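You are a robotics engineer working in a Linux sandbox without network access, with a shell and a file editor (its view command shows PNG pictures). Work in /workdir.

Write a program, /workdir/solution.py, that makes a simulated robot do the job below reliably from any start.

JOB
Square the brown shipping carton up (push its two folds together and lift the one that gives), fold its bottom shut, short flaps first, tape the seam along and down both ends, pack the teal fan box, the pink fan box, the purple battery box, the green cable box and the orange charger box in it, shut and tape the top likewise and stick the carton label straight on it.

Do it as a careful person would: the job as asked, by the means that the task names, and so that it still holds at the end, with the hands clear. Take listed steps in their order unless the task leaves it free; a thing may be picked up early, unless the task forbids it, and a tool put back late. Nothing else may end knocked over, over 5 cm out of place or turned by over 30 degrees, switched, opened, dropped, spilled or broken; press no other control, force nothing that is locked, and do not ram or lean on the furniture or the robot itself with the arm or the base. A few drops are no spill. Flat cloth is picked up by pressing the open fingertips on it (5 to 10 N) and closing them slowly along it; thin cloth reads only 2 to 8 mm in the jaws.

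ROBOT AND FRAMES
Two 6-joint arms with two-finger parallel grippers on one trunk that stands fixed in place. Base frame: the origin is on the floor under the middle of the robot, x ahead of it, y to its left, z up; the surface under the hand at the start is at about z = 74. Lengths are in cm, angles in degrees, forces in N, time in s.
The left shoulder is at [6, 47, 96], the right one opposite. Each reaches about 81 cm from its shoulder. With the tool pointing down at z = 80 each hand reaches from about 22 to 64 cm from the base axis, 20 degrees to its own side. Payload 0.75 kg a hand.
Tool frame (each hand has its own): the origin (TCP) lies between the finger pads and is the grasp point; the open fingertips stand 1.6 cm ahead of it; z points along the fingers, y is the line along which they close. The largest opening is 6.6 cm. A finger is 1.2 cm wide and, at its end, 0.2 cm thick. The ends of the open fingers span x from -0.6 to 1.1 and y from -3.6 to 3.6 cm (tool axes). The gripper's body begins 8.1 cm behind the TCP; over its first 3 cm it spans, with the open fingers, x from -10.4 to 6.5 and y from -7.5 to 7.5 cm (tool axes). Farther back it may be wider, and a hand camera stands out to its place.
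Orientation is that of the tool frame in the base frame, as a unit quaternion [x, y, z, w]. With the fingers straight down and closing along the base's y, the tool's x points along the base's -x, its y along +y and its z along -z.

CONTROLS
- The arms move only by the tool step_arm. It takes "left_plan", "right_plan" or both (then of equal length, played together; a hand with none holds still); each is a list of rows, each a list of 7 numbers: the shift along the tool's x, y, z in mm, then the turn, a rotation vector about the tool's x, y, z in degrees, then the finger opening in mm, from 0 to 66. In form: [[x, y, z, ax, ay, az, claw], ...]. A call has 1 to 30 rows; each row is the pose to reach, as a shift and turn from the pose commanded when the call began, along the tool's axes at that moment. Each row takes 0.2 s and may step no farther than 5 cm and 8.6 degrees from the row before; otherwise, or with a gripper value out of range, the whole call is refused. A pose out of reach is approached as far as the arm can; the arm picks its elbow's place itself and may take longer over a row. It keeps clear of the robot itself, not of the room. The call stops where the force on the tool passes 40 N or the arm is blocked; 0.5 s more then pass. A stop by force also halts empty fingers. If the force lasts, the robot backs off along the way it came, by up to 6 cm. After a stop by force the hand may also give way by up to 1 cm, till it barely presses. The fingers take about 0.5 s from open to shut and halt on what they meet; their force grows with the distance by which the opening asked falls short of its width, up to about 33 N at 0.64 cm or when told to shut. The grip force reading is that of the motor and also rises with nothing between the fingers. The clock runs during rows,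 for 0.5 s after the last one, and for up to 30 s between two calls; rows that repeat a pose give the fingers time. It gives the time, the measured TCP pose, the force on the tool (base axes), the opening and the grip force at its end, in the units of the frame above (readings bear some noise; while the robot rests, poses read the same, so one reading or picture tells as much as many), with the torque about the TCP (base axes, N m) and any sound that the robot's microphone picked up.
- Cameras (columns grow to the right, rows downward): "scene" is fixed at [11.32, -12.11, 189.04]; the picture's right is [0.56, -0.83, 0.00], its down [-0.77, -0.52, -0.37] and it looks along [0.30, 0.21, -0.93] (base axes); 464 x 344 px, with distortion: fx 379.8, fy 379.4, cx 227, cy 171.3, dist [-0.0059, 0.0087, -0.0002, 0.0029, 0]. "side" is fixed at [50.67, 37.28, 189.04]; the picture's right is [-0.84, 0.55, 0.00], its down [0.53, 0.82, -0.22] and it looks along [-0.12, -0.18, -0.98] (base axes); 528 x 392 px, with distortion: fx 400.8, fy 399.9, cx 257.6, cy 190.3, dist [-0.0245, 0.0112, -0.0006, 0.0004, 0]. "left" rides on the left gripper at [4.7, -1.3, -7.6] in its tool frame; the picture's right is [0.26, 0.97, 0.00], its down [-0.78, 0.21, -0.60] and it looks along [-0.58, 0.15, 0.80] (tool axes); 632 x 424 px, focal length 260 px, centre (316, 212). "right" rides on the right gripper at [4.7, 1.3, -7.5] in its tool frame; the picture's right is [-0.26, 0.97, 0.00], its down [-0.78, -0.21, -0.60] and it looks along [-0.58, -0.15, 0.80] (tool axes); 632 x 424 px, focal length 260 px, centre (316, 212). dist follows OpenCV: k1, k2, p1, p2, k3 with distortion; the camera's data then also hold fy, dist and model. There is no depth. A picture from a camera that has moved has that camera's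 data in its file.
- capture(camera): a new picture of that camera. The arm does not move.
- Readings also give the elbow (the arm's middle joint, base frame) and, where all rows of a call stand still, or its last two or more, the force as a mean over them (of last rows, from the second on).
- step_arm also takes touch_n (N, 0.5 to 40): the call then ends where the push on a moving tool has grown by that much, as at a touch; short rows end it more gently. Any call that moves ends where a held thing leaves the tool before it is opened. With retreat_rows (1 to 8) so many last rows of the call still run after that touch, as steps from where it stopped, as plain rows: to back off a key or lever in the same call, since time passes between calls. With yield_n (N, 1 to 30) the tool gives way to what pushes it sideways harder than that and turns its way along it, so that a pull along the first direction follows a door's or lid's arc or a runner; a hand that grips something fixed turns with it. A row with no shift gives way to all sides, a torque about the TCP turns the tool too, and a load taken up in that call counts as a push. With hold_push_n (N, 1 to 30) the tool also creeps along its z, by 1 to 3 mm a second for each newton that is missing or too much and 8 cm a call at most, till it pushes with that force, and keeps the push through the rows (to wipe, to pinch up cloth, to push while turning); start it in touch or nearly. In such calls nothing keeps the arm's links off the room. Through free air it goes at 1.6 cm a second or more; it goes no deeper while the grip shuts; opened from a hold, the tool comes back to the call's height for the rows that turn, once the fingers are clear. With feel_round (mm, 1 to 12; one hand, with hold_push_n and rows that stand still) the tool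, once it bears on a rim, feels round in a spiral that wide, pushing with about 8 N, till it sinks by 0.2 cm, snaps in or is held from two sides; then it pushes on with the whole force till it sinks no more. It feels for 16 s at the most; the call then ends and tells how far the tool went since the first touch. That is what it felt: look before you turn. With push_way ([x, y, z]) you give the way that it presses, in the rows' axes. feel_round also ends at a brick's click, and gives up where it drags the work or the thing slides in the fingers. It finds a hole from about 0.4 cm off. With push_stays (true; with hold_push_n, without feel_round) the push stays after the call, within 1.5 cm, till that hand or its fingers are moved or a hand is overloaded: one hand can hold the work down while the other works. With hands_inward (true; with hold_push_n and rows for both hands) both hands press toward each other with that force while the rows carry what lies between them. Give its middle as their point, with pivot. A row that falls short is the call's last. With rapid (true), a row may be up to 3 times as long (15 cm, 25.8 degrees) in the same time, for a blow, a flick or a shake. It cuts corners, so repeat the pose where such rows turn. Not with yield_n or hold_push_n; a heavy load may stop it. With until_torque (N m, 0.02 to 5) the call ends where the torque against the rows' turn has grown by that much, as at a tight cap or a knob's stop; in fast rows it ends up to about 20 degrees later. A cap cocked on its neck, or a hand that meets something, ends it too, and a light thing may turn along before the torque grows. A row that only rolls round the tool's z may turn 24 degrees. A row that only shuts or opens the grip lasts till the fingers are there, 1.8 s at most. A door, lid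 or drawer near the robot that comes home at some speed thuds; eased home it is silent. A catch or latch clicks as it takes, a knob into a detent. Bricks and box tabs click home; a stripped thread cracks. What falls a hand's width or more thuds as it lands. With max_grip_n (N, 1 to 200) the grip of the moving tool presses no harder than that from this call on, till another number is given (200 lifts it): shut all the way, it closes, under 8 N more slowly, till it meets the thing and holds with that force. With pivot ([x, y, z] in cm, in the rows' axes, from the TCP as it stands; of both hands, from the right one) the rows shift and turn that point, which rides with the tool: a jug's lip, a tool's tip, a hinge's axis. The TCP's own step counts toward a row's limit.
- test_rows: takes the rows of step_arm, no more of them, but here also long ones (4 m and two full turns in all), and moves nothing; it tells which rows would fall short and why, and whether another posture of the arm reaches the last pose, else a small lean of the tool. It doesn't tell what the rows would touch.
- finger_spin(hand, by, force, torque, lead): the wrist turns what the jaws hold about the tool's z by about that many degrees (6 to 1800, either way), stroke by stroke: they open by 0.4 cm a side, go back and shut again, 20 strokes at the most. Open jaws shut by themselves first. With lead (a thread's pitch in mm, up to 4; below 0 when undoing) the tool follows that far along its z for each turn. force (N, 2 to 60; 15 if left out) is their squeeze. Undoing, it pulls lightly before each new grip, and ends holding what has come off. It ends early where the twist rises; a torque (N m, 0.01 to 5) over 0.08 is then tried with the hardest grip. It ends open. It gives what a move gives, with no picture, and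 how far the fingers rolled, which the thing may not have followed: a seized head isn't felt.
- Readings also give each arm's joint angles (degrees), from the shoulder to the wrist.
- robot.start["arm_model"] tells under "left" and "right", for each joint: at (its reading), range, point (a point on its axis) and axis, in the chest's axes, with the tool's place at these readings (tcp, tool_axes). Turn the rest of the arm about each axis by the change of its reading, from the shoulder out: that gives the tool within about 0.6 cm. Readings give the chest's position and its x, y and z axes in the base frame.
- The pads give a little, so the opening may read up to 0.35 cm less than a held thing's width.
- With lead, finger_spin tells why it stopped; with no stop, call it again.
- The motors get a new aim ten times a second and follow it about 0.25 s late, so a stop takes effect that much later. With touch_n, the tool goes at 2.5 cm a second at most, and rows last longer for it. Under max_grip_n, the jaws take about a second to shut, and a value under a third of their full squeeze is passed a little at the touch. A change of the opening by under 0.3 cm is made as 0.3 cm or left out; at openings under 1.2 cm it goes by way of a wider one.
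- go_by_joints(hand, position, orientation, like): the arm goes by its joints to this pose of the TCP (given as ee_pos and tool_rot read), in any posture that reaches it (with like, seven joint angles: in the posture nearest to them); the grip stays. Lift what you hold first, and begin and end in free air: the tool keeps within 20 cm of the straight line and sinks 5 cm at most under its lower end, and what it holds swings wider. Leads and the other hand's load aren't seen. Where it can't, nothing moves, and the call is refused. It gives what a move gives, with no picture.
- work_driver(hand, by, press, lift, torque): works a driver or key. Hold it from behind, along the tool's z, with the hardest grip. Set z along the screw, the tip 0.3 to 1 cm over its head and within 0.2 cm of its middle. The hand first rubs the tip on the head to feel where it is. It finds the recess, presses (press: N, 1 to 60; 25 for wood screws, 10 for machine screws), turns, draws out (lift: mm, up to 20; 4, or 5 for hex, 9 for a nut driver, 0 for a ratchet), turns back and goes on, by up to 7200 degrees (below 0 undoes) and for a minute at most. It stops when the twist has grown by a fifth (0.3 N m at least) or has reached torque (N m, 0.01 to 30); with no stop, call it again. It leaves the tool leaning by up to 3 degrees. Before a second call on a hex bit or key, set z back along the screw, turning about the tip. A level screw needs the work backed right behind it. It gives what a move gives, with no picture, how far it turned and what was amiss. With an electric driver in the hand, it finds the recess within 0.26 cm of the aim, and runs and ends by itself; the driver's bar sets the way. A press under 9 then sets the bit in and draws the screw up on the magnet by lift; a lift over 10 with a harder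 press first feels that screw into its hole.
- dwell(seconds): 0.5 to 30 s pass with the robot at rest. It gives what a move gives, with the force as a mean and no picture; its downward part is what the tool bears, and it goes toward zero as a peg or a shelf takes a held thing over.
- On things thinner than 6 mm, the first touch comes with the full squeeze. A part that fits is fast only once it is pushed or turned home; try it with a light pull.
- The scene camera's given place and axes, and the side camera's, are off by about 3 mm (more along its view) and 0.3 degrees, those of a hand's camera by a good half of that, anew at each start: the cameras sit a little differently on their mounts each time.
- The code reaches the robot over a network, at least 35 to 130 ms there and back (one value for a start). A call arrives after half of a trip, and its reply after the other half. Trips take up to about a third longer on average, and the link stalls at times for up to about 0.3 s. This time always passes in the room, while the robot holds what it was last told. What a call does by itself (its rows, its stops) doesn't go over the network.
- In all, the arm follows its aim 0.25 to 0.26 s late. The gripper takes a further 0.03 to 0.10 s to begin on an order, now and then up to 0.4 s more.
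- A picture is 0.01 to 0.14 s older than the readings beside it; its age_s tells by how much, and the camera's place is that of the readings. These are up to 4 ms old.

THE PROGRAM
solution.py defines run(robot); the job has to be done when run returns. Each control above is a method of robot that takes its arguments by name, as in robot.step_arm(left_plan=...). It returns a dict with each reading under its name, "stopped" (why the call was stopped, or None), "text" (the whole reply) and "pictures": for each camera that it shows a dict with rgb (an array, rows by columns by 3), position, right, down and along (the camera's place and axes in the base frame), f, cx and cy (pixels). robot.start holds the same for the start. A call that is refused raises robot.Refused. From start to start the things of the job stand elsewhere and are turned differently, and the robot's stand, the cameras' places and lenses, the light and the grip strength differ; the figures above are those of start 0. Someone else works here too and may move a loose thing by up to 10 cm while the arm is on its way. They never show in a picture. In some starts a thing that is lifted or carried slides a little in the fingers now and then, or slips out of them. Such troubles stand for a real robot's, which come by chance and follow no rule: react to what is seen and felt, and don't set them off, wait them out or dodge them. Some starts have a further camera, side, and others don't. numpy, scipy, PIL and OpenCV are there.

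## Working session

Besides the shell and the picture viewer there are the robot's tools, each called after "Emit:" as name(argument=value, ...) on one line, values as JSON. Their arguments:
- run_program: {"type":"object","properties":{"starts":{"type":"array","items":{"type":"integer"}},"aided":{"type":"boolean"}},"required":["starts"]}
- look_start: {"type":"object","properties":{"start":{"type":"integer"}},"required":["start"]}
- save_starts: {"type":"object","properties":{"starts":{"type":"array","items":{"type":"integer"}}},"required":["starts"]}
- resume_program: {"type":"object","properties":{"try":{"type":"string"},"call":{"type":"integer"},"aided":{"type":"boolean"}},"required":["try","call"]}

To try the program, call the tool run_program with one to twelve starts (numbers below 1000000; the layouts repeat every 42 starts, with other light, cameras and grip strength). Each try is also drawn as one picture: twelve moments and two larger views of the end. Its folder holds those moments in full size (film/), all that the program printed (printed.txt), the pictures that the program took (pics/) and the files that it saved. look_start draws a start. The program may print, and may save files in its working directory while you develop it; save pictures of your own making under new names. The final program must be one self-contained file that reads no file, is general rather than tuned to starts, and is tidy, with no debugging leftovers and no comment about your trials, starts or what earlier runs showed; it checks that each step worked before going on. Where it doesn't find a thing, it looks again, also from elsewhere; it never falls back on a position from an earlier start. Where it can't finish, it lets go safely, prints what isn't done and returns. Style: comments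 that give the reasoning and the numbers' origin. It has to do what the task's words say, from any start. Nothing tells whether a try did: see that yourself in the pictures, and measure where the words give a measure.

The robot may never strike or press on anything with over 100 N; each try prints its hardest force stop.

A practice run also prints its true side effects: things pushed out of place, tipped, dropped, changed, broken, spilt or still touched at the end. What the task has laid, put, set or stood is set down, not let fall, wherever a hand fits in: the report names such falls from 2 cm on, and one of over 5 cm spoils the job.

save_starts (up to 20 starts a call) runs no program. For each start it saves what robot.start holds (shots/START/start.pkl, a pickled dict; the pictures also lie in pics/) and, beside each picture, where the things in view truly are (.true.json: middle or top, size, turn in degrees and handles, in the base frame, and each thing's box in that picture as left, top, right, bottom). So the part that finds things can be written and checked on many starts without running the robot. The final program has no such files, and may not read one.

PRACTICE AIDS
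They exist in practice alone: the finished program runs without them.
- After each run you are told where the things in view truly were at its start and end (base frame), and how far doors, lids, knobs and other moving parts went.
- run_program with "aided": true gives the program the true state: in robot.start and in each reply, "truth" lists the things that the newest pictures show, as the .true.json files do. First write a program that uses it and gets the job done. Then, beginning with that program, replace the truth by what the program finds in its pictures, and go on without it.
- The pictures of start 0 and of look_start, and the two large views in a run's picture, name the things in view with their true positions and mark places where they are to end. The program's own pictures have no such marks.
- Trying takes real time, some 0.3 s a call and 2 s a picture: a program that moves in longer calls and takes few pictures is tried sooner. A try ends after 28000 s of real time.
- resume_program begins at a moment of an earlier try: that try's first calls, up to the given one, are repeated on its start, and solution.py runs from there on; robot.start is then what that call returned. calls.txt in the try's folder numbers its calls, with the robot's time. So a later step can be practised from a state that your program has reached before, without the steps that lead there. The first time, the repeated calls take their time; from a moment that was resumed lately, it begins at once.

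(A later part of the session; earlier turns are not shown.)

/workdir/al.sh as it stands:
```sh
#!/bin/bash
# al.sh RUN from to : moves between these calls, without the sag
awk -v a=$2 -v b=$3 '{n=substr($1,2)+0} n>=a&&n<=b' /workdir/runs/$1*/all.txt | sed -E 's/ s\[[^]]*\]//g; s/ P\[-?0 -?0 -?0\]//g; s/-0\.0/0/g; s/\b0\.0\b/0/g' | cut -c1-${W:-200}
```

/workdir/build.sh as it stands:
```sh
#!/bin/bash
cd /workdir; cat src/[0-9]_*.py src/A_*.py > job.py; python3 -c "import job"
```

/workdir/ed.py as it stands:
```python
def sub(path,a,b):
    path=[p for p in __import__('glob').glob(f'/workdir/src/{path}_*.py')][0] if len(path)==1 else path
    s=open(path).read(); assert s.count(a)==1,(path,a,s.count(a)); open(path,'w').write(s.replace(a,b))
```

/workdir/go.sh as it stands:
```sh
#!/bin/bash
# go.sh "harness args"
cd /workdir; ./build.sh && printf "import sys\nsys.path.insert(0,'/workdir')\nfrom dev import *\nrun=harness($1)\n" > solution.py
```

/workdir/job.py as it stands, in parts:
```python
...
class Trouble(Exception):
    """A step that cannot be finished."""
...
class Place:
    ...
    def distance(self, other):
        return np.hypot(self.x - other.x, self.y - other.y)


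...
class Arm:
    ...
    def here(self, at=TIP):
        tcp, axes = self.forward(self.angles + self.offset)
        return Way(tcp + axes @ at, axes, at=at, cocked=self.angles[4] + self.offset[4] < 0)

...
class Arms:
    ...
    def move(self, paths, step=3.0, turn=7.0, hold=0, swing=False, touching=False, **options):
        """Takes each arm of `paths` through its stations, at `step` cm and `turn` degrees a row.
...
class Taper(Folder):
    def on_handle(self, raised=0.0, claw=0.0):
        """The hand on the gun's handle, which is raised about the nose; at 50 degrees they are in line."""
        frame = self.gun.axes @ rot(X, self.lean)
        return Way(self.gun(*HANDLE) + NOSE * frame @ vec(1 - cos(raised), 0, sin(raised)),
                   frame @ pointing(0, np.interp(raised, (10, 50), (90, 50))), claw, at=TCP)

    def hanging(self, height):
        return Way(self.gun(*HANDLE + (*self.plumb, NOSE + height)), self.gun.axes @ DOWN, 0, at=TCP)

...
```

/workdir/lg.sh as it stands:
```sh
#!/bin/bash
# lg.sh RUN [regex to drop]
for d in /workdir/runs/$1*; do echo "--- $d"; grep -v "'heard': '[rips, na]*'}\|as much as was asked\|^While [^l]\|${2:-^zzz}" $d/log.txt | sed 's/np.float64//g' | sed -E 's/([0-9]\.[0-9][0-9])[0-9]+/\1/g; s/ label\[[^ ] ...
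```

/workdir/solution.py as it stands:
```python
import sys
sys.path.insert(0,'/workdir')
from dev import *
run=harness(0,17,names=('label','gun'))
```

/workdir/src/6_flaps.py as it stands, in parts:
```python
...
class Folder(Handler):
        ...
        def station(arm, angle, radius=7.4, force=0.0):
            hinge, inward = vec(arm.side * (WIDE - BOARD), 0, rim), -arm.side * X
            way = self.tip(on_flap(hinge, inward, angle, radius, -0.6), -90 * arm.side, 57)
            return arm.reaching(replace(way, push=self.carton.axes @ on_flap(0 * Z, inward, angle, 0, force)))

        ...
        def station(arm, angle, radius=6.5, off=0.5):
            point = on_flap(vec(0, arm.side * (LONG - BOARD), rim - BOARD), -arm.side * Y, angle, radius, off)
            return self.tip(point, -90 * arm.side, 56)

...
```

```bash
cd /workdir; W=170 ./lg.sh 154 "changed by as much\|^approach\|^apart\|^level\|^tube\|^headstand\|^creased\|^corner\|^grip\|^==\|^strip\|^roomiest\|^taped 0\|^side"; grep -h "^== 17" runs/154*/log.txt
```

```text
--- /workdir/runs/154_start13
   ! 114 {'stopped in row 6 (right hand)': 'the held thing left the tool; the commanded pose is now the '} [('33.8 12.8 95.0', '0 0 5'), ('32.7 -30.9 85.2', '2 0 1')]
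back (array([-0.7, -0.7,  0. ]), (0.25))
aim [-0.1  0.5 -0.1  0.4] [ 1.6  1.5 -6. ]
back (array([0.2, 0.2, 0. ]), (0.44))
taped 18.8 [34 33 33 33 32 31 31 31 31 31 31 31 31 31 31 33 32 42 38 37 37 37 37 37]
taped 5.0 [31 31 32 32 32 32 12  0 -1  0 -1 -1 -1 -1  0  0 14  3  0  0  0  1  0  0]
aim [-0.2  0.6  0.1  0.3] [ 1.2  2.1 -5.1]
back (array([ 0., -0.,  0.]), (0.59))
taped 18.8 [32 32 32 32 32 32 31 32 31 32 31 31 31 31 31 33 33 42 40 39 38 38 39 39]
retry the fingers missed the purple box
aim [0.1 0.6 0.  0.6] [-4.1 -2.6 -6. ]
back (array([0.2, 0. , 0. ]), (0.50))
taped 18.8 [33 32 32 32 31 31 31 31 31 31 31 30 30 31 30 33 19 36 38 38 37 36 36 36]
taped 4.80 [32 32 33 33 32 29  5  0  0  0  0  0  0  0  0  2  1  3  0  0  0  0 16 36]
aim [-0.5  0.6 -0.1  0.3] [ 4.1  4.  -3.1]
back (array([0.2, 0.1, 0. ]), (0.36))
taped 18.8 [32 33 32 32 32 32 32 31 31 31 31 31 31 31 31 33 22 37 39 37 37 36 36 36]
stuck (array([ 29.6, -16.4,   0. ]), (-72.63))
label [ 0.   0.   0.5 33.4] 0.99 89.41
stuck (array([ 4.8, -0.2,  0. ]), (-0.09))
--- /workdir/runs/154_start30
aim [-0.6  0.5 -0.1  0.4] [-1.7 -0.5 -6.1]
back (array([ 0.5, -0.2,  0. ]), (0.53))
taped 18.8 [33 31 31 30 30 30 31 31 31 31 32 32 31 31 32 31 22 45 41 39 38 39 38 38]
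taped 7.0 [29 31 31 30 31 32 32 32 30  8 35 35 36 35 35  1  0  2  1  0  1  1  1  1]
aim [-1.2  0.5  0.   0.2] [ 3.1  2.6 -1.7]
aim [ 0.1  0.5 -0.1  0.2] [-4.9 -3.2 -9. ]
back (array([0.8, 0.1, 0. ]), (-1.21))
taped 18.8 [31 31 31 31 32 31 31 31 31 33 44 67 67 66 52 31 28 45 38 37 37 38 38 38]
   ! 361 {'stopped in row 3 (left hand)': 'F 40 N (the readings'} [('40.2 10.1 82.9', '-1 0 4'), ('27.7 -19.8 109.5', '0 1 0')]
retry the arm was stopped: stopped in row 3 (left hand): F 40 N ; the commanded pose is now the measured one
aim [-0.8  0.5  0.   0.8] [ 3.5  2.6 -3.1]
aim [0.1 0.6 0.  0.7] [-0.3  1.3 -5. ]
back (array([0.4, 0.2, 0. ]), (0.59))
taped 18.8 [32 32 31 31 31 31 31 31 29 30 30 30 29 30 30 31 27 38 39 37 37 37 36 37]
taped 6.80 [32 31 30 31 31 32 32 31 22  0  0  0  0  1  1  0 -1  0  1  1  2  2 13 37]
aim [0.1 0.6 0.1 0.3] [-5.2 -4.7 -6.7]
back (array([0.4, 0.1, 0. ]), (-0.11))
taped 18.8 [32 31 31 32 31 31 31 31 31 30 31 31 30 30 30 31 29 39 38 37 37 37 37 39]
stuck None
label [-0.   0.4  0.1 39.4] 0.98 80.79
stuck (array([4.4, 0. , 0. ]), (0.92))
--- /workdir/runs/154_start32
aim [1.4 0.5 0.3 0.5] [ 5.4  5.  -1.8]
aim [0.2 0.5 0.3 0.4] [-5.7 -3.9 -8. ]
back (array([ 0.3, -0.2,  0. ]), (0.66))
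taped 18.8 [35 34 33 33 34 32 33 33 32 32 33 32 32 31 32 34 30 42 39 36 36 37 37 37]
taped 7.2 [36 32 36 31 31 32 34 34 30  3  1  1  1  0  0  2  0  1  0  2  0  0  2  0]
aim [1.6 0.5 0.6 0.2] [-1.8 -1.5 -7.7]
aim [0.7 0.5 0.6 0.2] [ 5.   4.  -1.6]
back (array([ 0.3, -0. ,  0. ]), (0.30))
taped 18.8 [70 71 69 71 69 41 34 35 32 33 32 32 32 32 31 33 24 42 40 38 40 38 35 36]
   ! 302 {'stopped in row 5 (left hand)': 'the held thing left the tool; the commanded pose is now the '} [('36.1 30.9 85.8', '2 -1 -0'), ('27.9 -19.5 109.8', '1 -1 1')]
retry the arm was stopped: stopped in row 5 (left hand): the held thing left the tool; the commanded pose is now the measured one
   ! 347 {'stopped in row 5 (left hand)': 'the held thing left the tool; the commanded pose is now the '} [('43.2 46.8 86.2', '-0 -0 -3'), ('27.9 -19.5 109.8', '0 -0 -1')
retry the arm was stopped: stopped in row 5 (left hand): the held thing left the tool; the commanded pose is now the measured one
aim [1.2 0.6 0.5 0.5] [ 4.7  3.5 -2.9]
aim [0.4 0.5 0.5 0.5] [-5.4 -4.6 -6.3]
back (array([0.4, 0.3, 0. ]), (1.25))
taped 18.8 [32 33 34 33 34 33 31 32 32 33 33 31 31 31 30 32 29 42 37 35 37 36 36 33]
taped 7.0 [33 33 33 33 35 34 33 35 30  0  1  1 -2  1  1  2  3  0  2  0 -1  2  6 37]
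aim [1.4 0.5 0.5 0.2] [ 4.2  3.1 -3.9]
aim [0.5 0.5 0.5 0.2] [-6.3 -4.9 -6.3]
back (array([0.7, 0.1, 0. ]), (0.51))
taped 18.8 [33 34 32 32 33 33 33 30 34 33 31 31 32 31 31 32 32 42 41 39 35 36 36 36]
stuck (array([ 34.4, -19.8,   0. ]), (86.58))
label [ 0.4 -0.6 -0.7 30.8] 0.99 93.22
stuck (array([5.2, 0.3, 0. ]), (-0.29))
== 17 sticking the label on: call 575 t=905 cpu=1 carton 42.6 4.0 -2 | C[51.7 4.0 79.2]-91/90 btf90 carton[47.1 4.0 84.6]-1/0 ftf90 gun[39.6 -28.6 76.9]13/0 roller[52.2 -25.7 69.3]11 ltf90 rtf90
== 17 sticking the label on: call 565 t=902 cpu=1 carton 44.1 5.4 1 | C[53.0 6.3 79.2]-88/90 btf90 carton[48.0 6.3 84.5]3/0 ftf90 gun[54.7 -16.5 76.9]-9/0 roller[67.4 -18.5 69.3]11 label[52.3 -31.8 77.7]-121/0 ltf90 rtf90
== 17 sticking the label on: call 566 t=906 cpu=1 carton 41.7 2.0 0 | C[51.0 2.7 79.2]-90/90 btf90 carton[46.8 3.0 84.6]0/0 ftf90 gun[49.4 -26.8 76.9]6/0 roller[62.2 -25.5 69.3]11 label[46.7 -43.7 77.7]-72/0 ltf90 rtf90
```

```bash
cd /workdir; cat src/8_pack.py; ./al.sh 154_start30 340 380; grep -n "^grip\|^== \(8\|9\|10\|11\|12\)" runs/154_start30/log.txt | sed 's/np.float64//g' | cut -c1-150
```

```text
# ---------------------------------------------------------------------------------------------
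# Packing
# ---------------------------------------------------------------------------------------------

FLOOR = 0.75  # the folded bottom flaps
SHELF = FLOOR + FAN[2]


@dataclass(frozen=True)
class Berth:
    """How a box is gripped, and where the middle of its bottom goes in the carton."""
    size: tuple
    point: np.ndarray
    axes: np.ndarray
    depth: float      # of the fingertips under the box's top
    dip: float = 90   # of the hand, along the box
    along: float = 0  # of the fingers from the box's middle

    @property
    def tips(self):
        return vec(self.along, 0, self.size[2] - self.depth)

    def holding(self, point, axes, claw=0.0):
        """The hand with the box's bottom at this point."""
        grip = pointing(0, self.dip)
        return Way(point, axes @ grip, claw, at=TIP - self.tips @ grip)

    def taking(self, box, lean, claw):
        """The hand at the standing box. If it leans sideways, the box tips square to the jaws as they shut."""
        return Way(box(*self.tips + Z * claw / 4 * abs(sin(lean))), box.axes @ rot(X, lean) @ pointing(0, self.dip), claw)

    def eyeing(self, box):
        """Turned as for the grip, so that the arm's errors are the same in the look and in the grip."""
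        return looking(box(0, 0, self.size[2]), box.axes @ pointing(0, self.dip), 31 - self.size[2])

    def tilted(self, by):
        """Gripped at another dip. In the carton the hand stands as before, so the box lands on one end."""
        axes = self.axes @ rot(Y, -by)
        rise = self.size[0] / 2 * (abs(axes[2, 0]) - abs(self.axes[2, 0]))
        return replace(self, dip=self.dip + by, axes=axes, point=self.point + rise * Z)


# The hand is nearly as wide as the carton, so the fans go in leaning and rock back against the long
# walls. The flat boxes lie on them, between the short flaps' ends. The charger box is too high for
# that; the fingers only just enter the gap between the fans, so it hangs from one end to reach down.
BERTHS = dict(teal=Berth(FAN, vec(5.7, 0, FLOOR + 1.0), rot(Y, -20) @ rot(Z, -90), 3.3),
              pink=Berth(FAN, vec(-5.7, 0, FLOOR + 1.0), rot(Y, 20) @ rot(Z, -90), 3.3),
              purple=Berth(SMALL, vec(4.6, -0.7, SHELF), rot(Z, 0), 1.7, 75),
              green=Berth(SMALL, vec(-4.6, -0.7, SHELF), rot(Z, 180), 1.7, 75),
              orange=Berth(CHARGER, vec(0, 5.8, 2.5), rot(X, -30) @ rot(Z, -90), 1.1, 120, 2.5))


class Packer(Taper):

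    def choose_grip(self, colour, box):
        """Either end ahead, and leaning no more than keeps the hand off the robot, the carton and the wall."""
        blocks = *BASE, Block(self.carton, (2 * WIDE + 1, 2 * LONG + 1, OVER_FLAPS))
        leans = (0,) if SIZES[colour] == FAN else (0, -7, 7, -14, 14)

        def cost(grip):
            place, berth, lean = grip
            way = berth.taking(place, lean, OPEN)
            ways = way, *map(self.left.reaching, (way.backed(5), way.shifted(10 * Z), berth.eyeing(place)))
            angles = [self.left.solve(way, spare=2) for way in ways]
            if any(q is None for q in angles) or np.ptp(angles, axis=0).max() > 120:
                return np.inf
            body = np.vstack([way.tcp + HAND_BODY @ way.axes.T for way in ways])
            lack = max(1 - min(self.wall - 1 - body[:, 1].max(), *(b.gap(body).min() for b in blocks)), 0)
            straight = 3 * max(16 - min(q[4] for q in angles), 0)  # a straight wrist spins at the least move
            return 30 * lack + straight + abs(berth.dip - BERTHS[colour].dip) + 1.5 * abs(lean) + abs(angles[0][5]) / 30

        return min(itertools.product((box, box.moved(yaw=180)), (BERTHS[colour].tilted(by) for by in (0, -7, 7, -14, 14)),
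                                     leans), key=cost)

    def holds(self, colour):
        """The pads give by up to 0.35 cm."""
        return self.left.way.claw == 0 and -0.55 < self.left.opening - SIZES[colour][1] < 0.25

    def pick(self, colour):
        """Grips the box and tells its berth."""
        left, size = self.left, SIZES[colour]

        def hover(box):
            self.boxes[colour] = box
            place, berth, _ = self.choose_grip(colour, box)
            return left.reaching(berth.eyeing(place))

        self.approach(left, PALE_BOXES[colour], self.boxes[colour], hover, lambda views: self.seek_box(colour, views))
        place, berth, lean = self.choose_grip(colour, self.boxes[colour])
        grip = berth.taking(place, lean, min(size[1] + 1.5 + abs(lean) / 20, OPEN))
        print('grip', colour, place, berth.dip, lean)
        self.move({left: left.reaching(grip.backed(berth.depth + 1.5))})
        self.arms.settle(left, within=0.12)
        if self.arms.touch(left, grip, 8, step=1) < 0.6:
            self.arms.grip(0, left)
        if not self.holds(colour):
            self.arms.grip(grip.claw, left)
            raise Trouble(f"the fingers missed the {colour} box")
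        return berth

    def stow(self, berth):
        left = self.left

        def station(height, inward=0.0):
            point = berth.point + vec(-inward * np.sign(berth.point[0]), 0, height)
            return berth.holding(self.carton(*point), self.carton.axes @ berth.axes)

        self.find_carton(OPEN_CARTON, self.right)
        upright = pointing(self.carton.yaw + heading(berth.axes @ X), 90) @ pointing(0, berth.dip).T
        above = left.reaching(berth.holding(self.carton(0, berth.point[1] / 2 + 1, OVER_FLAPS), upright))
        self.move({left: above}, swing=True)
        self.move({left: station(8, 0.8)}, step=2)
        self.move({left: station(1.5)}, step=1)
        self.move({left: station(-0.3)}, step=0.6, touching=True)
        self.arms.grip(min(berth.size[1] + 0.7, OPEN), left)
        self.move({left: left.way.backed(berth.depth + 1)}, step=1, touching=True)
        self.move({left: left.reaching(replace(above, claw=None, at=TIP))})

    def pack(self, colour):
        for attempt in range(6):
            try:
                if not self.holds(colour):
                    berth = self.pick(colour)
                self.lift(self.left)
                self.stow(berth)
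                del self.boxes[colour]
                return
            except Trouble as trouble:
                print('retry', trouble)
                if attempt == 5:
                    raise
                self.lift(self.left)
#340 stow:1893 L p[36.3 3.6 89.5] e[0.4 0.1 0.1] F[1 -1 1] o3.84
#341 stow:1894 L p[35.1 3.6 82.9] e[0 0 0.1] F[0 -1 2] o3.84
#342 stow:1895 L p[35.2 3.6 81.4] e[0.1 0.1 0.4] F[0 0 6] o3.84
#343 stow:1896 L p[35.1 3.7 81.0] e[0 0.1 0] F[-0 0 2] o4.74
#344 stow:1897 L p[35.6 3.9 82.9] e[-0.2 0.3 -0.8] F[0 -2 -3] o4.74
#345 stow:1898 L p[39.4 5.1 95.3] e[-0.2 0.1 -0.8] F[1 -1 -2] o4.74
#346 approach:981 L p[38.7 55.9 77.6] e[0.1 -0.5 0.2] F[3 -1 -1] o6.59
#349 pick:1873 L p[37.6 52.5 78.5] e[0.1 -0.2 0] F[1 -1 2] o5.70
#352 touch:339 L p[37.9 53.8 76.3] e[0 -0.1 0] F[-3 0 3] o5.70
#353 pick:1876 L p[38.0 53.8 76.2] e[0.1 -0.1 -0.1] F[-2 -0 3] o4.05
#354 lift:883 L p[37.6 54.1 99.0] e[-0.3 0.2 -0.1] F[0 -0 -4] o4.05
#358 stow:1892 L p[39.5 8.0 96.0] e[-0.1 -0.2 -0.1] F[-6 6 -3] o4.05
#359 stow:1893 L p[39.9 10.3 84.5] e[0.3 0.3 0] F[1 -0 0] o4.05
#360 stow:1894 L p[40.2 9.3 80.1] e[0.5 -0.8 2.1] F[-1 1 22] o4.08
#361 stow:1895 L p[40.3 8.7 81.0] e[0 0 0] F[-1 0 4] o4.29
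#362 lift:883 L p[40.1 8.9 96.7] e[-0.2 0.2 -2.4] F[-2 2 -3] o4.29
#363 lift:883 L p[40.1 8.8 98.7] e[-0.1 0.1 -0.4] F[2 -2 -2] o4.29
#367 stow:1892 L p[39.5 8.2 96.5] e[-0.2 0 0.4] F[-6 7 -4] o4.29
#368 stow:1893 L p[40.0 9.9 84.8] e[0.3 -0.3 0.3] F[1 -1 1] o4.29
#369 stow:1894 L p[39.7 10.2 78.2] e[0.1 0 0.2] F[1 -1 1] o4.29
#370 stow:1895 L p[39.8 10.1 77.2] e[0.2 -0.1 1.0] F[-5 6 16] o4.27
#371 stow:1896 L p[39.8 10.0 76.9] e[0.1 -0.2 0.7] F[-4 4 12] o4.77
#372 stow:1897 L p[39.4 10.2 77.7] e[-0.2 0.1 -0.6] F[-1 -1 -4] o4.86
#373 stow:1898 L p[39.5 8.2 95.4] e[-0.2 0 -0.7] F[1 -0 -3] o4.86
#379 spread_long_flaps:1388 L p[44.1 3.7 95.6] e[-0.7 -0.5 -0.4] F[-5 4 0] o0.00 R p[34.5 4.2 95.3] e[0.1 0.1 -0.7] F[-4 -5 -2] o0.00
#380 spread_long_flaps:1389 L p[49.9 4.1 90.8] e[-0.1 -0.1 -0.5] P[5 0 -1] F[-11 4 0] o0.00 R p[29.4 4.1 90.9] e[0.2 0 -0.5] P[-5 -0 -1] F[9 6 0] o0.00
54:grip teal Place(x=(62.79528372706598), y=(43.78569348548902), yaw=(2.2287181413275476)) 90 0
55:== 8 packing the teal box: call 281 t=455 cpu=0 carton 39.6 4.3 0 | C[30.1 4.5 79.2]91/90 carton[50.1 -30.5 81.5]-121/0 ftf1 rtf1
57:grip pink Place(x=(64.00494344144097), y=(58.99287906130099), yaw=(23.518374567007598)) 83 0
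58:== 9 packing the pink box: call 302 t=486 cpu=0 carton 39.6 4.3 0 | C[30.1 4.5 79.2]91/90 carton[50.1 -30.5 81.5]-121/0 ftf1 rtf1
60:grip purple Place(x=(44.6311681835944), y=(41.534966422060776), yaw=(-3.369991316818215)) 75 0
61:== 10 packing the purple box: call 324 t=515 cpu=1 carton 39.6 4.3 0 | C[30.1 4.5 79.2]91/90 carton[50.1 -30.5 81.5]-121/0 ftf1 rtf1
63:grip green Place(x=(46.69122810424949), y=(47.958886979852345), yaw=(-12.4948230303701)) 75 0
64:== 11 packing the green box: call 345 t=545 cpu=1 carton 39.7 4.3 0 | C[30.1 4.5 79.2]91/90 carton[50.1 -30.5 81.5]-121/0 ftf1 rtf1
66:grip orange Place(x=(38.71956048492577), y=(56.25009792968785), yaw=(250.67472983252173)) 120 0
69:== 12 packing the orange box: call 373 t=583 cpu=1 carton 39.7 4.4 0 | C[30.1 4.6 79.2]91/90 carton[50.1 -30.5 81.5]-121/0 ftf1 rtf1
```

```bash
cd /workdir; grep -n -B4 -A4 "^retry" runs/154_start13/log.txt | sed 's/np.float64//g' | cut -c1-170; grep -n "pick" runs/154_start13/all.txt | sed -n '5,9p' | cut -c1-30; ./al.sh 154_start13 322 340
```

```text
62-grip pink Place(x=(53.25798634393081), y=(50.070728104240686), yaw=(71.69568021177247)) 90 0
63-== 9 packing the pink box: call 315 t=492 cpu=0 carton 38.0 4.0 0 | C[28.5 4.1 79.2]91/90 btf-1 carton[59.6 -34.6 81.5]-96/0
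64-approach purple box [25.  47.  77.8] [25.2 46.9 79.5]
65-grip purple Place(x=(25.192958918901684), y=(46.93918001202985), yaw=(259.51285505622803)) 82 -7
66:retry the fingers missed the purple box
67-approach purple box [25.2 46.9 79.5] [27.5 38.5 76.5]
68-approach purple box [27.5 38.5 76.5] [27.4 38.6 77.5]
69-grip purple Place(x=(27.376209657841493), y=(38.61905806820332), yaw=(257.54821688152947)) 75 0
70-== 10 packing the purple box: call 349 t=536 cpu=1 carton 37.8 4.0 0 | C[28.6 4.1 79.3]91/90 btf-1 carton[59.6 -34.6 81.5]-96/0
181:#320 pick:1873 L p[26.5 47
183:#325 pick:1876 L p[25.3 46
184:#326 pick:1878 L p[25.3 46
188:#333 pick:1873 L p[27.8 39
190:#338 pick:1876 L p[27.4 38
#324 touch:339 L p[25.4 46.9 75.2] e[0.2 -0.1 0.3] F[1 0 1] o5.81
#325 pick:1876 L p[25.3 46.8 75.1] e[0.1 -0.1 0.3] F[1 -0 3] o0.00
#326 pick:1878 L p[25.3 46.8 75.1] e[0.1 -0.1 0.2] F[0 1 3] o5.81
#327 lift:883 L p[24.9 47.2 98.9] e[-0.3 0.2 -0.2] F[0 -0 -2] o5.81
#328 approach:981 L p[25.1 46.8 76.6] e[-0.1 -0.1 0.2] F[1 -0 2] o6.59
#330 approach:981 L p[27.2 38.7 76.5] e[-0.3 0.2 0.1] F[-3 -1 -1] o6.59
#333 pick:1873 L p[27.8 39.2 78.0] e[0.2 -0.2 0.2] F[2 0 1] o5.51
#337 touch:339 L p[27.4 38.5 74.8] e[0 -0.1 0.1] F[2 -1 2] o5.51
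#338 pick:1876 L p[27.4 38.5 74.8] e[0 -0.1 0.1] F[1 -1 6] o3.92
#339 lift:883 L p[27.2 38.6 98.8] e[-0.2 0 -0.3] F[-0 -0 -3] o3.92
```

```bash
cd /workdir; python3 - <<'E'
from ed import sub
sub('8','''        def station(height, inward=0.0):
            point = berth.point + vec(-inward * np.sign(berth.point[0]), 0, height)
''','''        def station(height, aside=0.0):
            point = berth.point + vec(aside, 0, height)
''')
sub('8','''        self.move({left: station(8, 0.8)}, step=2)
        self.move({left: station(1.5)}, step=1)
        self.move({left: station(-0.3)}, step=0.6, touching=True)
''','''        self.move({left: station(8, -0.8 * np.sign(berth.point[0]))}, step=2)
        for aside in (0, -0.6, 0.6, 0):  # until it does not land on a fan's edge
            self.move({left: [station(6.5, aside), station(1.5, aside)]}, step=1, touching=True)
            if (left.here(left.way.at).point - left.way.point)[2] < 1.2:
                break
            self.move({left: station(6.5, aside)}, step=1.5, touching=True)
        else:
            raise Trouble("the box does not go into its place")
        self.move({left: station(-0.3, aside)}, step=0.6, touching=True)
''')
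sub('7','''                self.taping = top
                self.move({right: [self.on_handle(a) for a in range(4, 53, 4)]}, step=2, turn=5)
                right.load = GUN_LOAD
                self.move({right: [*map(self.dragging, (58, 66, 74, 82)), self.hanging(4)]}, step=1.5, turn=4)
                return
''','''                self.taping = top
                raising = [self.on_handle(a) for a in range(4, 53, 4)]
                lifting = [*map(self.dragging, (58, 66, 74, 82)), self.hanging(4)]
                if self.gun.distance(home) < 3:  # or else someone has moved it
                    self.gun = home
                self.move({right: raising}, step=2, turn=5)
                right.load = GUN_LOAD
                self.move({right: lifting}, step=1.5, turn=4)
                return
''')
sub('7','''        right = self.right

        def hover(gun):''','''        right, home = self.right, self.gun

        def hover(gun):''')
E
grep -n "self.gun =" src/*.py; sed -n 1,140p src/6_flaps.py
```

```text
src/4_bench.py:20:        self.carton = self.angle = self.spot = self.gun = self.label = None
src/7_tape.py:60:            self.gun = gun
src/7_tape.py:73:                    self.gun = home


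# ---------------------------------------------------------------------------------------------
# Folding the flaps
# ---------------------------------------------------------------------------------------------

def on_flap(hinge, inward, angle, radius, off):
    """The point `off` outside a flap that is folded in by `angle` from upright."""
    return hinge + radius * (sin(angle) * inward + cos(angle) * Z) + off * (sin(angle) * Z - cos(angle) * inward)


class Folder(Handler):
    """`rim` is the height of the long flaps' folds; those of the short ones lie a card's thickness lower."""

    def tip(self, point, azimuth, dip, roll=0, claw=0.0, down=0.0):
        """A hand in the carton's frame. Of an open one the finger farther from the robot is placed."""
        return Way(self.carton(*point), self.carton.axes @ pointing(azimuth, dip, roll), claw, -down * Z,
                   vec(0, -np.sign(azimuth) * claw / 2, TIP[2]))

    def on_long(self, rim, side, angle, y, radius, dip, roll=0, claw=OPEN, force=3.0):
        """The outer fingertip on the far (side 1) or near long flap, pushing square to it."""
        hinge = vec(side * (WIDE - BOARD), y, rim)
        way = self.tip(on_flap(hinge, -side * X, angle, radius, 0.4), -90 * side, dip, roll, claw)
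        return replace(way, at=vec(0, claw / 2, TIP[2]), push=self.carton.axes @ on_flap(0 * Z, -side * X, angle, 0, -force))

    def spread_long_flaps(self, rim):
        """A long flap that leans in by only two degrees locks the short ones, so both are first bent outward."""
        def station(arm, angle, radius=7.4, force=0.0):
            hinge, inward = vec(arm.side * (WIDE - BOARD), 0, rim), -arm.side * X
            way = self.tip(on_flap(hinge, inward, angle, radius, -0.6), -90 * arm.side, 57)
            return arm.reaching(replace(way, push=self.carton.axes @ on_flap(0 * Z, inward, angle, 0, force)))

        self.move({arm: station(arm, 15, 12.5) for arm in self.both}, swing=True)
        self.move({arm: [station(arm, 18, 10.5), station(arm, 18), station(arm, 5), station(arm, -5, force=5),
                         station(arm, -15, force=5)] for arm in self.both}, step=1.5, hold=2)
        self.move({arm: [station(arm, 10), station(arm, 10, 12.5)] for arm in self.both}, step=1.5)

    def crease_short_flaps(self, rim):
        """Folds both in at once, so that the pushes cancel, and holds them past level to set."""
        def station(arm, angle, radius=6.5, off=0.5):
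            point = on_flap(vec(0, arm.side * (LONG - BOARD), rim - BOARD), -arm.side * Y, angle, radius, off)
            return self.tip(point, -90 * arm.side, 56)

        self.move({arm: station(arm, 0, 13, 3.5) for arm in self.both}, swing=True)
        self.move({arm: [station(arm, 0, 7, 3.5), *(station(arm, a) for a in np.linspace(0, 106, 10))]
                   for arm in self.both}, step=1.5, touching=True)
        self.arms.wait(4)
        self.move({arm: [station(arm, 90, 6, 1), station(arm, 90, 4, 8)] for arm in self.both}, step=2)

    def fold_near_flap(self, rim):
        """The short flaps spring up by 30 degrees or more and would jam the long ones. So each hand holds
        one down, and the right hand's free finger starts the near long flap over them. The carton is
        so light that a flap only folds while one of the hands presses it onto the table.
        """
        left, right = self.both

        def on_short(height, down=0.0):
            return self.tip((4, LONG - 4.5, rim + height), -90, 30, down=down)

        def astride(x, height, roll, claw=OPEN, deep=3.6, down=0.0):
            return self.tip((x, deep + BOARD - LONG, rim + height), 90, 30, roll, claw, down)

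        self.move({left: on_short(9), right: astride(-4.5, 10, 0, OPEN, -3)}, swing=True)
        self.move({left: [on_short(7), on_short(5)], right: [astride(-4.5, 7, 0, deep=-3), astride(-4.5, 4.5, 0, deep=2)]})
        # Behind their tips the fingers bear on the end walls' rims.
        self.move({left: [on_short(-0.8), on_short(-1.1, 14)],
                   right: [astride(-4.5, -0.8, 0), astride(-4.5, -1.1, 0, down=12)]}, step=1.2, hold=1)
        # The inner finger rolls on the rim like a wheel, so that it does not drag the carton.
        self.move({right: [astride(x, height, roll, claw, down=12) for x, height, roll, claw in (
            (-4.1, -0.8, 30, OPEN), (-3.6, -0.5, 60, OPEN), (-3.1, -0.3, 85, OPEN), (-3, -0.3, 85, 5.6),
            (-3, -0.3, 85, 4.6))]}, step=0.8, turn=6)
        # Under 45 degrees the short flaps would wedge it, so the outer finger stays on it all the way down.
        self.move({right: [self.on_long(rim, -1, angle, -6.7, 6.6, 30, roll, claw) for angle, roll, claw in (
            (57, 75, 4.4), (59, 55, 4.8), (61, 45, 5.3), (63, 35, 5.8), (75, 15, 5.8), (85, 0, 5.8))]}, step=0.8, turn=6)
        self.move({right: [self.on_long(rim, -1, 90, -6.7, 6.4, 40, -10, claw, 5) for claw in (5.8, 4.4, 3, 1.5, 0)]},
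                  step=0.8, turn=6)

    def press_long_flaps(self, rim):
        """Let go untaped, both spring up by 45 degrees; they go down again together, so that the pushes cancel."""
        def station(arm, angle, y, radius, dip, force):
            return self.on_long(rim, arm.side, angle, y * arm.side, radius, dip, claw=0, force=force)

        self.move({arm: station(arm, -10, 2, 13, 56, 0) for arm in self.both}, swing=True)
        self.move({arm: [station(arm, *numbers) for numbers in (
            (-10, 2, 7, 56, 0), (20, 2, 7, 56, 0), (45, 2, 6.8, 54, 3), (70, 4, 6.5, 48, 5), (90, 6.7, 6.4, 40, 5))]
            for arm in self.both}, step=1.2)

    def fold_far_flap(self, rim):
        """Begins with the right fingertips on the near flap, and ends with the left ones on both, astride the seam.

        The far one takes some 6 N, more than the table's friction holds, so the right hand backs the near wall.
        """
        left, right = self.both

        def backing(x, roll, claw=OPEN, down=5.0):
            return self.tip((x, -3, rim + 0.4), 90, 45, roll, claw, down)

        self.move({right: [*(backing(-4.8, 10, claw) for claw in (0, 1.6, 3.2, 4.8, OPEN)), backing(-4.8, -22),
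                           backing(-3.9, -22, down=12)]}, step=0.8, turn=6)
        self.move({left: [replace(left.way.shifted(3 * Z), push=0 * Z), self.tip((4, 17, rim + 8), -90, 48),
                          *(self.on_long(rim, 1, -20, y, 7.8, 58, force=0) for y in (17, 0))]}, step=2)
        fold = [self.on_long(rim, 1, angle, y, radius, dip, force=force) for angle, y, radius, dip, force in (
            (-5, 0, 7.6, 58, 0), (10, 0, 7.6, 58, 4), (25, 0, 7.6, 58, 5), (40, 0, 7.6, 58, 5), (55, 0, 7.3, 58, 5),
            (70, 2, 6.8, 55, 5), (85, 6, 6.2, 48, 4), (90, 7.5, 5.8, 40, 12))]
        self.move({left: fold, right: [replace(right.way, push=right.way.push - way.push * (0.6, 0.6, 0)) for way in fold]},
                  step=1.2)
        free = backing(-4.5, 0, down=0).shifted(2.5 * Z)
        self.move({right: [free, free.backed(9)]}, step=2)

    def shut(self, top):
        rim = top - BOARD
        if self.folded:
            self.find_carton(carton(top + 3, 0.5), *self.both)
            self.press_long_flaps(rim)
        else:
            self.find_carton(carton(rim + FLAP, 0.4), *self.both)
            before = self.carton
            if top == TOP:  # these flaps were its feet; the open tube's own would only shear it
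                self.spread_long_flaps(rim)
            self.crease_short_flaps(rim)
            self.find_carton(creased(top), *self.both)
            print('creased', before, self.carton)
            if self.carton.distance(before) > 2.5:
                raise Trouble("a short flap has pushed the carton along instead of folding")
            self.fold_near_flap(rim)
            self.folded = True
        self.fold_far_flap(rim)
```

```bash
cd /workdir; ./go.sh "0,17,names=('label','gun')"; cat > lg3.sh <<'E'
#!/bin/bash
# short log: only what is out of the ordinary
for d in /workdir/runs/$1*; do echo "--- $d $(grep '^== ' $d/log.txt | tail -1 | cut -c1-50)"; grep -v "'heard': '[rips, na]*'}\|as much as was asked\|^approach\|^apart\|^level\|^tube\|^headstand\|^creased\|^corner\|^grip\|^==\|^strip\|^roomiest\|^taped\|^side\|^aim\|^back (array\|^label\|^stuck\|^retry the arm was stopped" $d/log.txt | sed 's/np.float64//g; s/the force on the tool passed its limit at/F/g; s/\(the readings are from[^)]*\)?//; s/; the commanded pose is now the[ a-z]*//; s/stopped in row/row/g; s/the held thing left the tool/SLIP/g' | cut -c1-${W:-200}; echo "taped: $(grep '^taped' $d/log.txt | awk '{printf "%.0f ", $2}') aims: $(grep -c '^aim' $d/log.txt) $(grep '^stuck' $d/log.txt | tail -1 | sed 's/np.float64//g; s/array//' | cut -c1-50)"; done
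E
chmod +x lg3.sh; ./lg3.sh 154
```

```text
--- /workdir/runs/154_start13 == 17 sticking the label on: call 575 t=905 cpu=1 
   ! 114 {'row 6 (right hand)': 'SLIP'} [('33.8 12.8 95.0', '0 0 5'), ('32.7 -30.9 85.2', '2 0 1')]
While taping, the arm was stopped: row 6 (right hand): SLIP.
retry the fingers missed the purple box
taped: 0 0 19 5 19 0 19 5 19  aims: 4 stuck (([ 4.8, -0.2,  0. ]), (-0.09864328339999417
--- /workdir/runs/154_start30 == 17 sticking the label on: call 565 t=902 cpu=1 
   ! 361 {'row 3 (left hand)': 'F 40 N (the readings'} [('40.2 10.1 82.9', '-1 0 4'), ('27.7 -19.8 109.5', '0 1 0')]
taped: 0 19 7 19 0 19 7 19  aims: 6 stuck (([4.4, 0. , 0. ]), (0.9266840713607962))
--- /workdir/runs/154_start32 == 17 sticking the label on: call 566 t=906 cpu=1 
   ! 302 {'row 5 (left hand)': 'SLIP'} [('36.1 30.9 85.8', '2 -1 -0'), ('27.9 -19.5 109.8', '1 -1 1')]
   ! 347 {'row 5 (left hand)': 'SLIP'} [('43.2 46.8 86.2', '-0 -0 -3'), ('27.9 -19.5 109.8', '0 -0 -1')]
taped: 0 19 7 19 0 19 7 19  aims: 8 stuck (([5.2, 0.3, 0. ]), (-0.29874205573874235))
```

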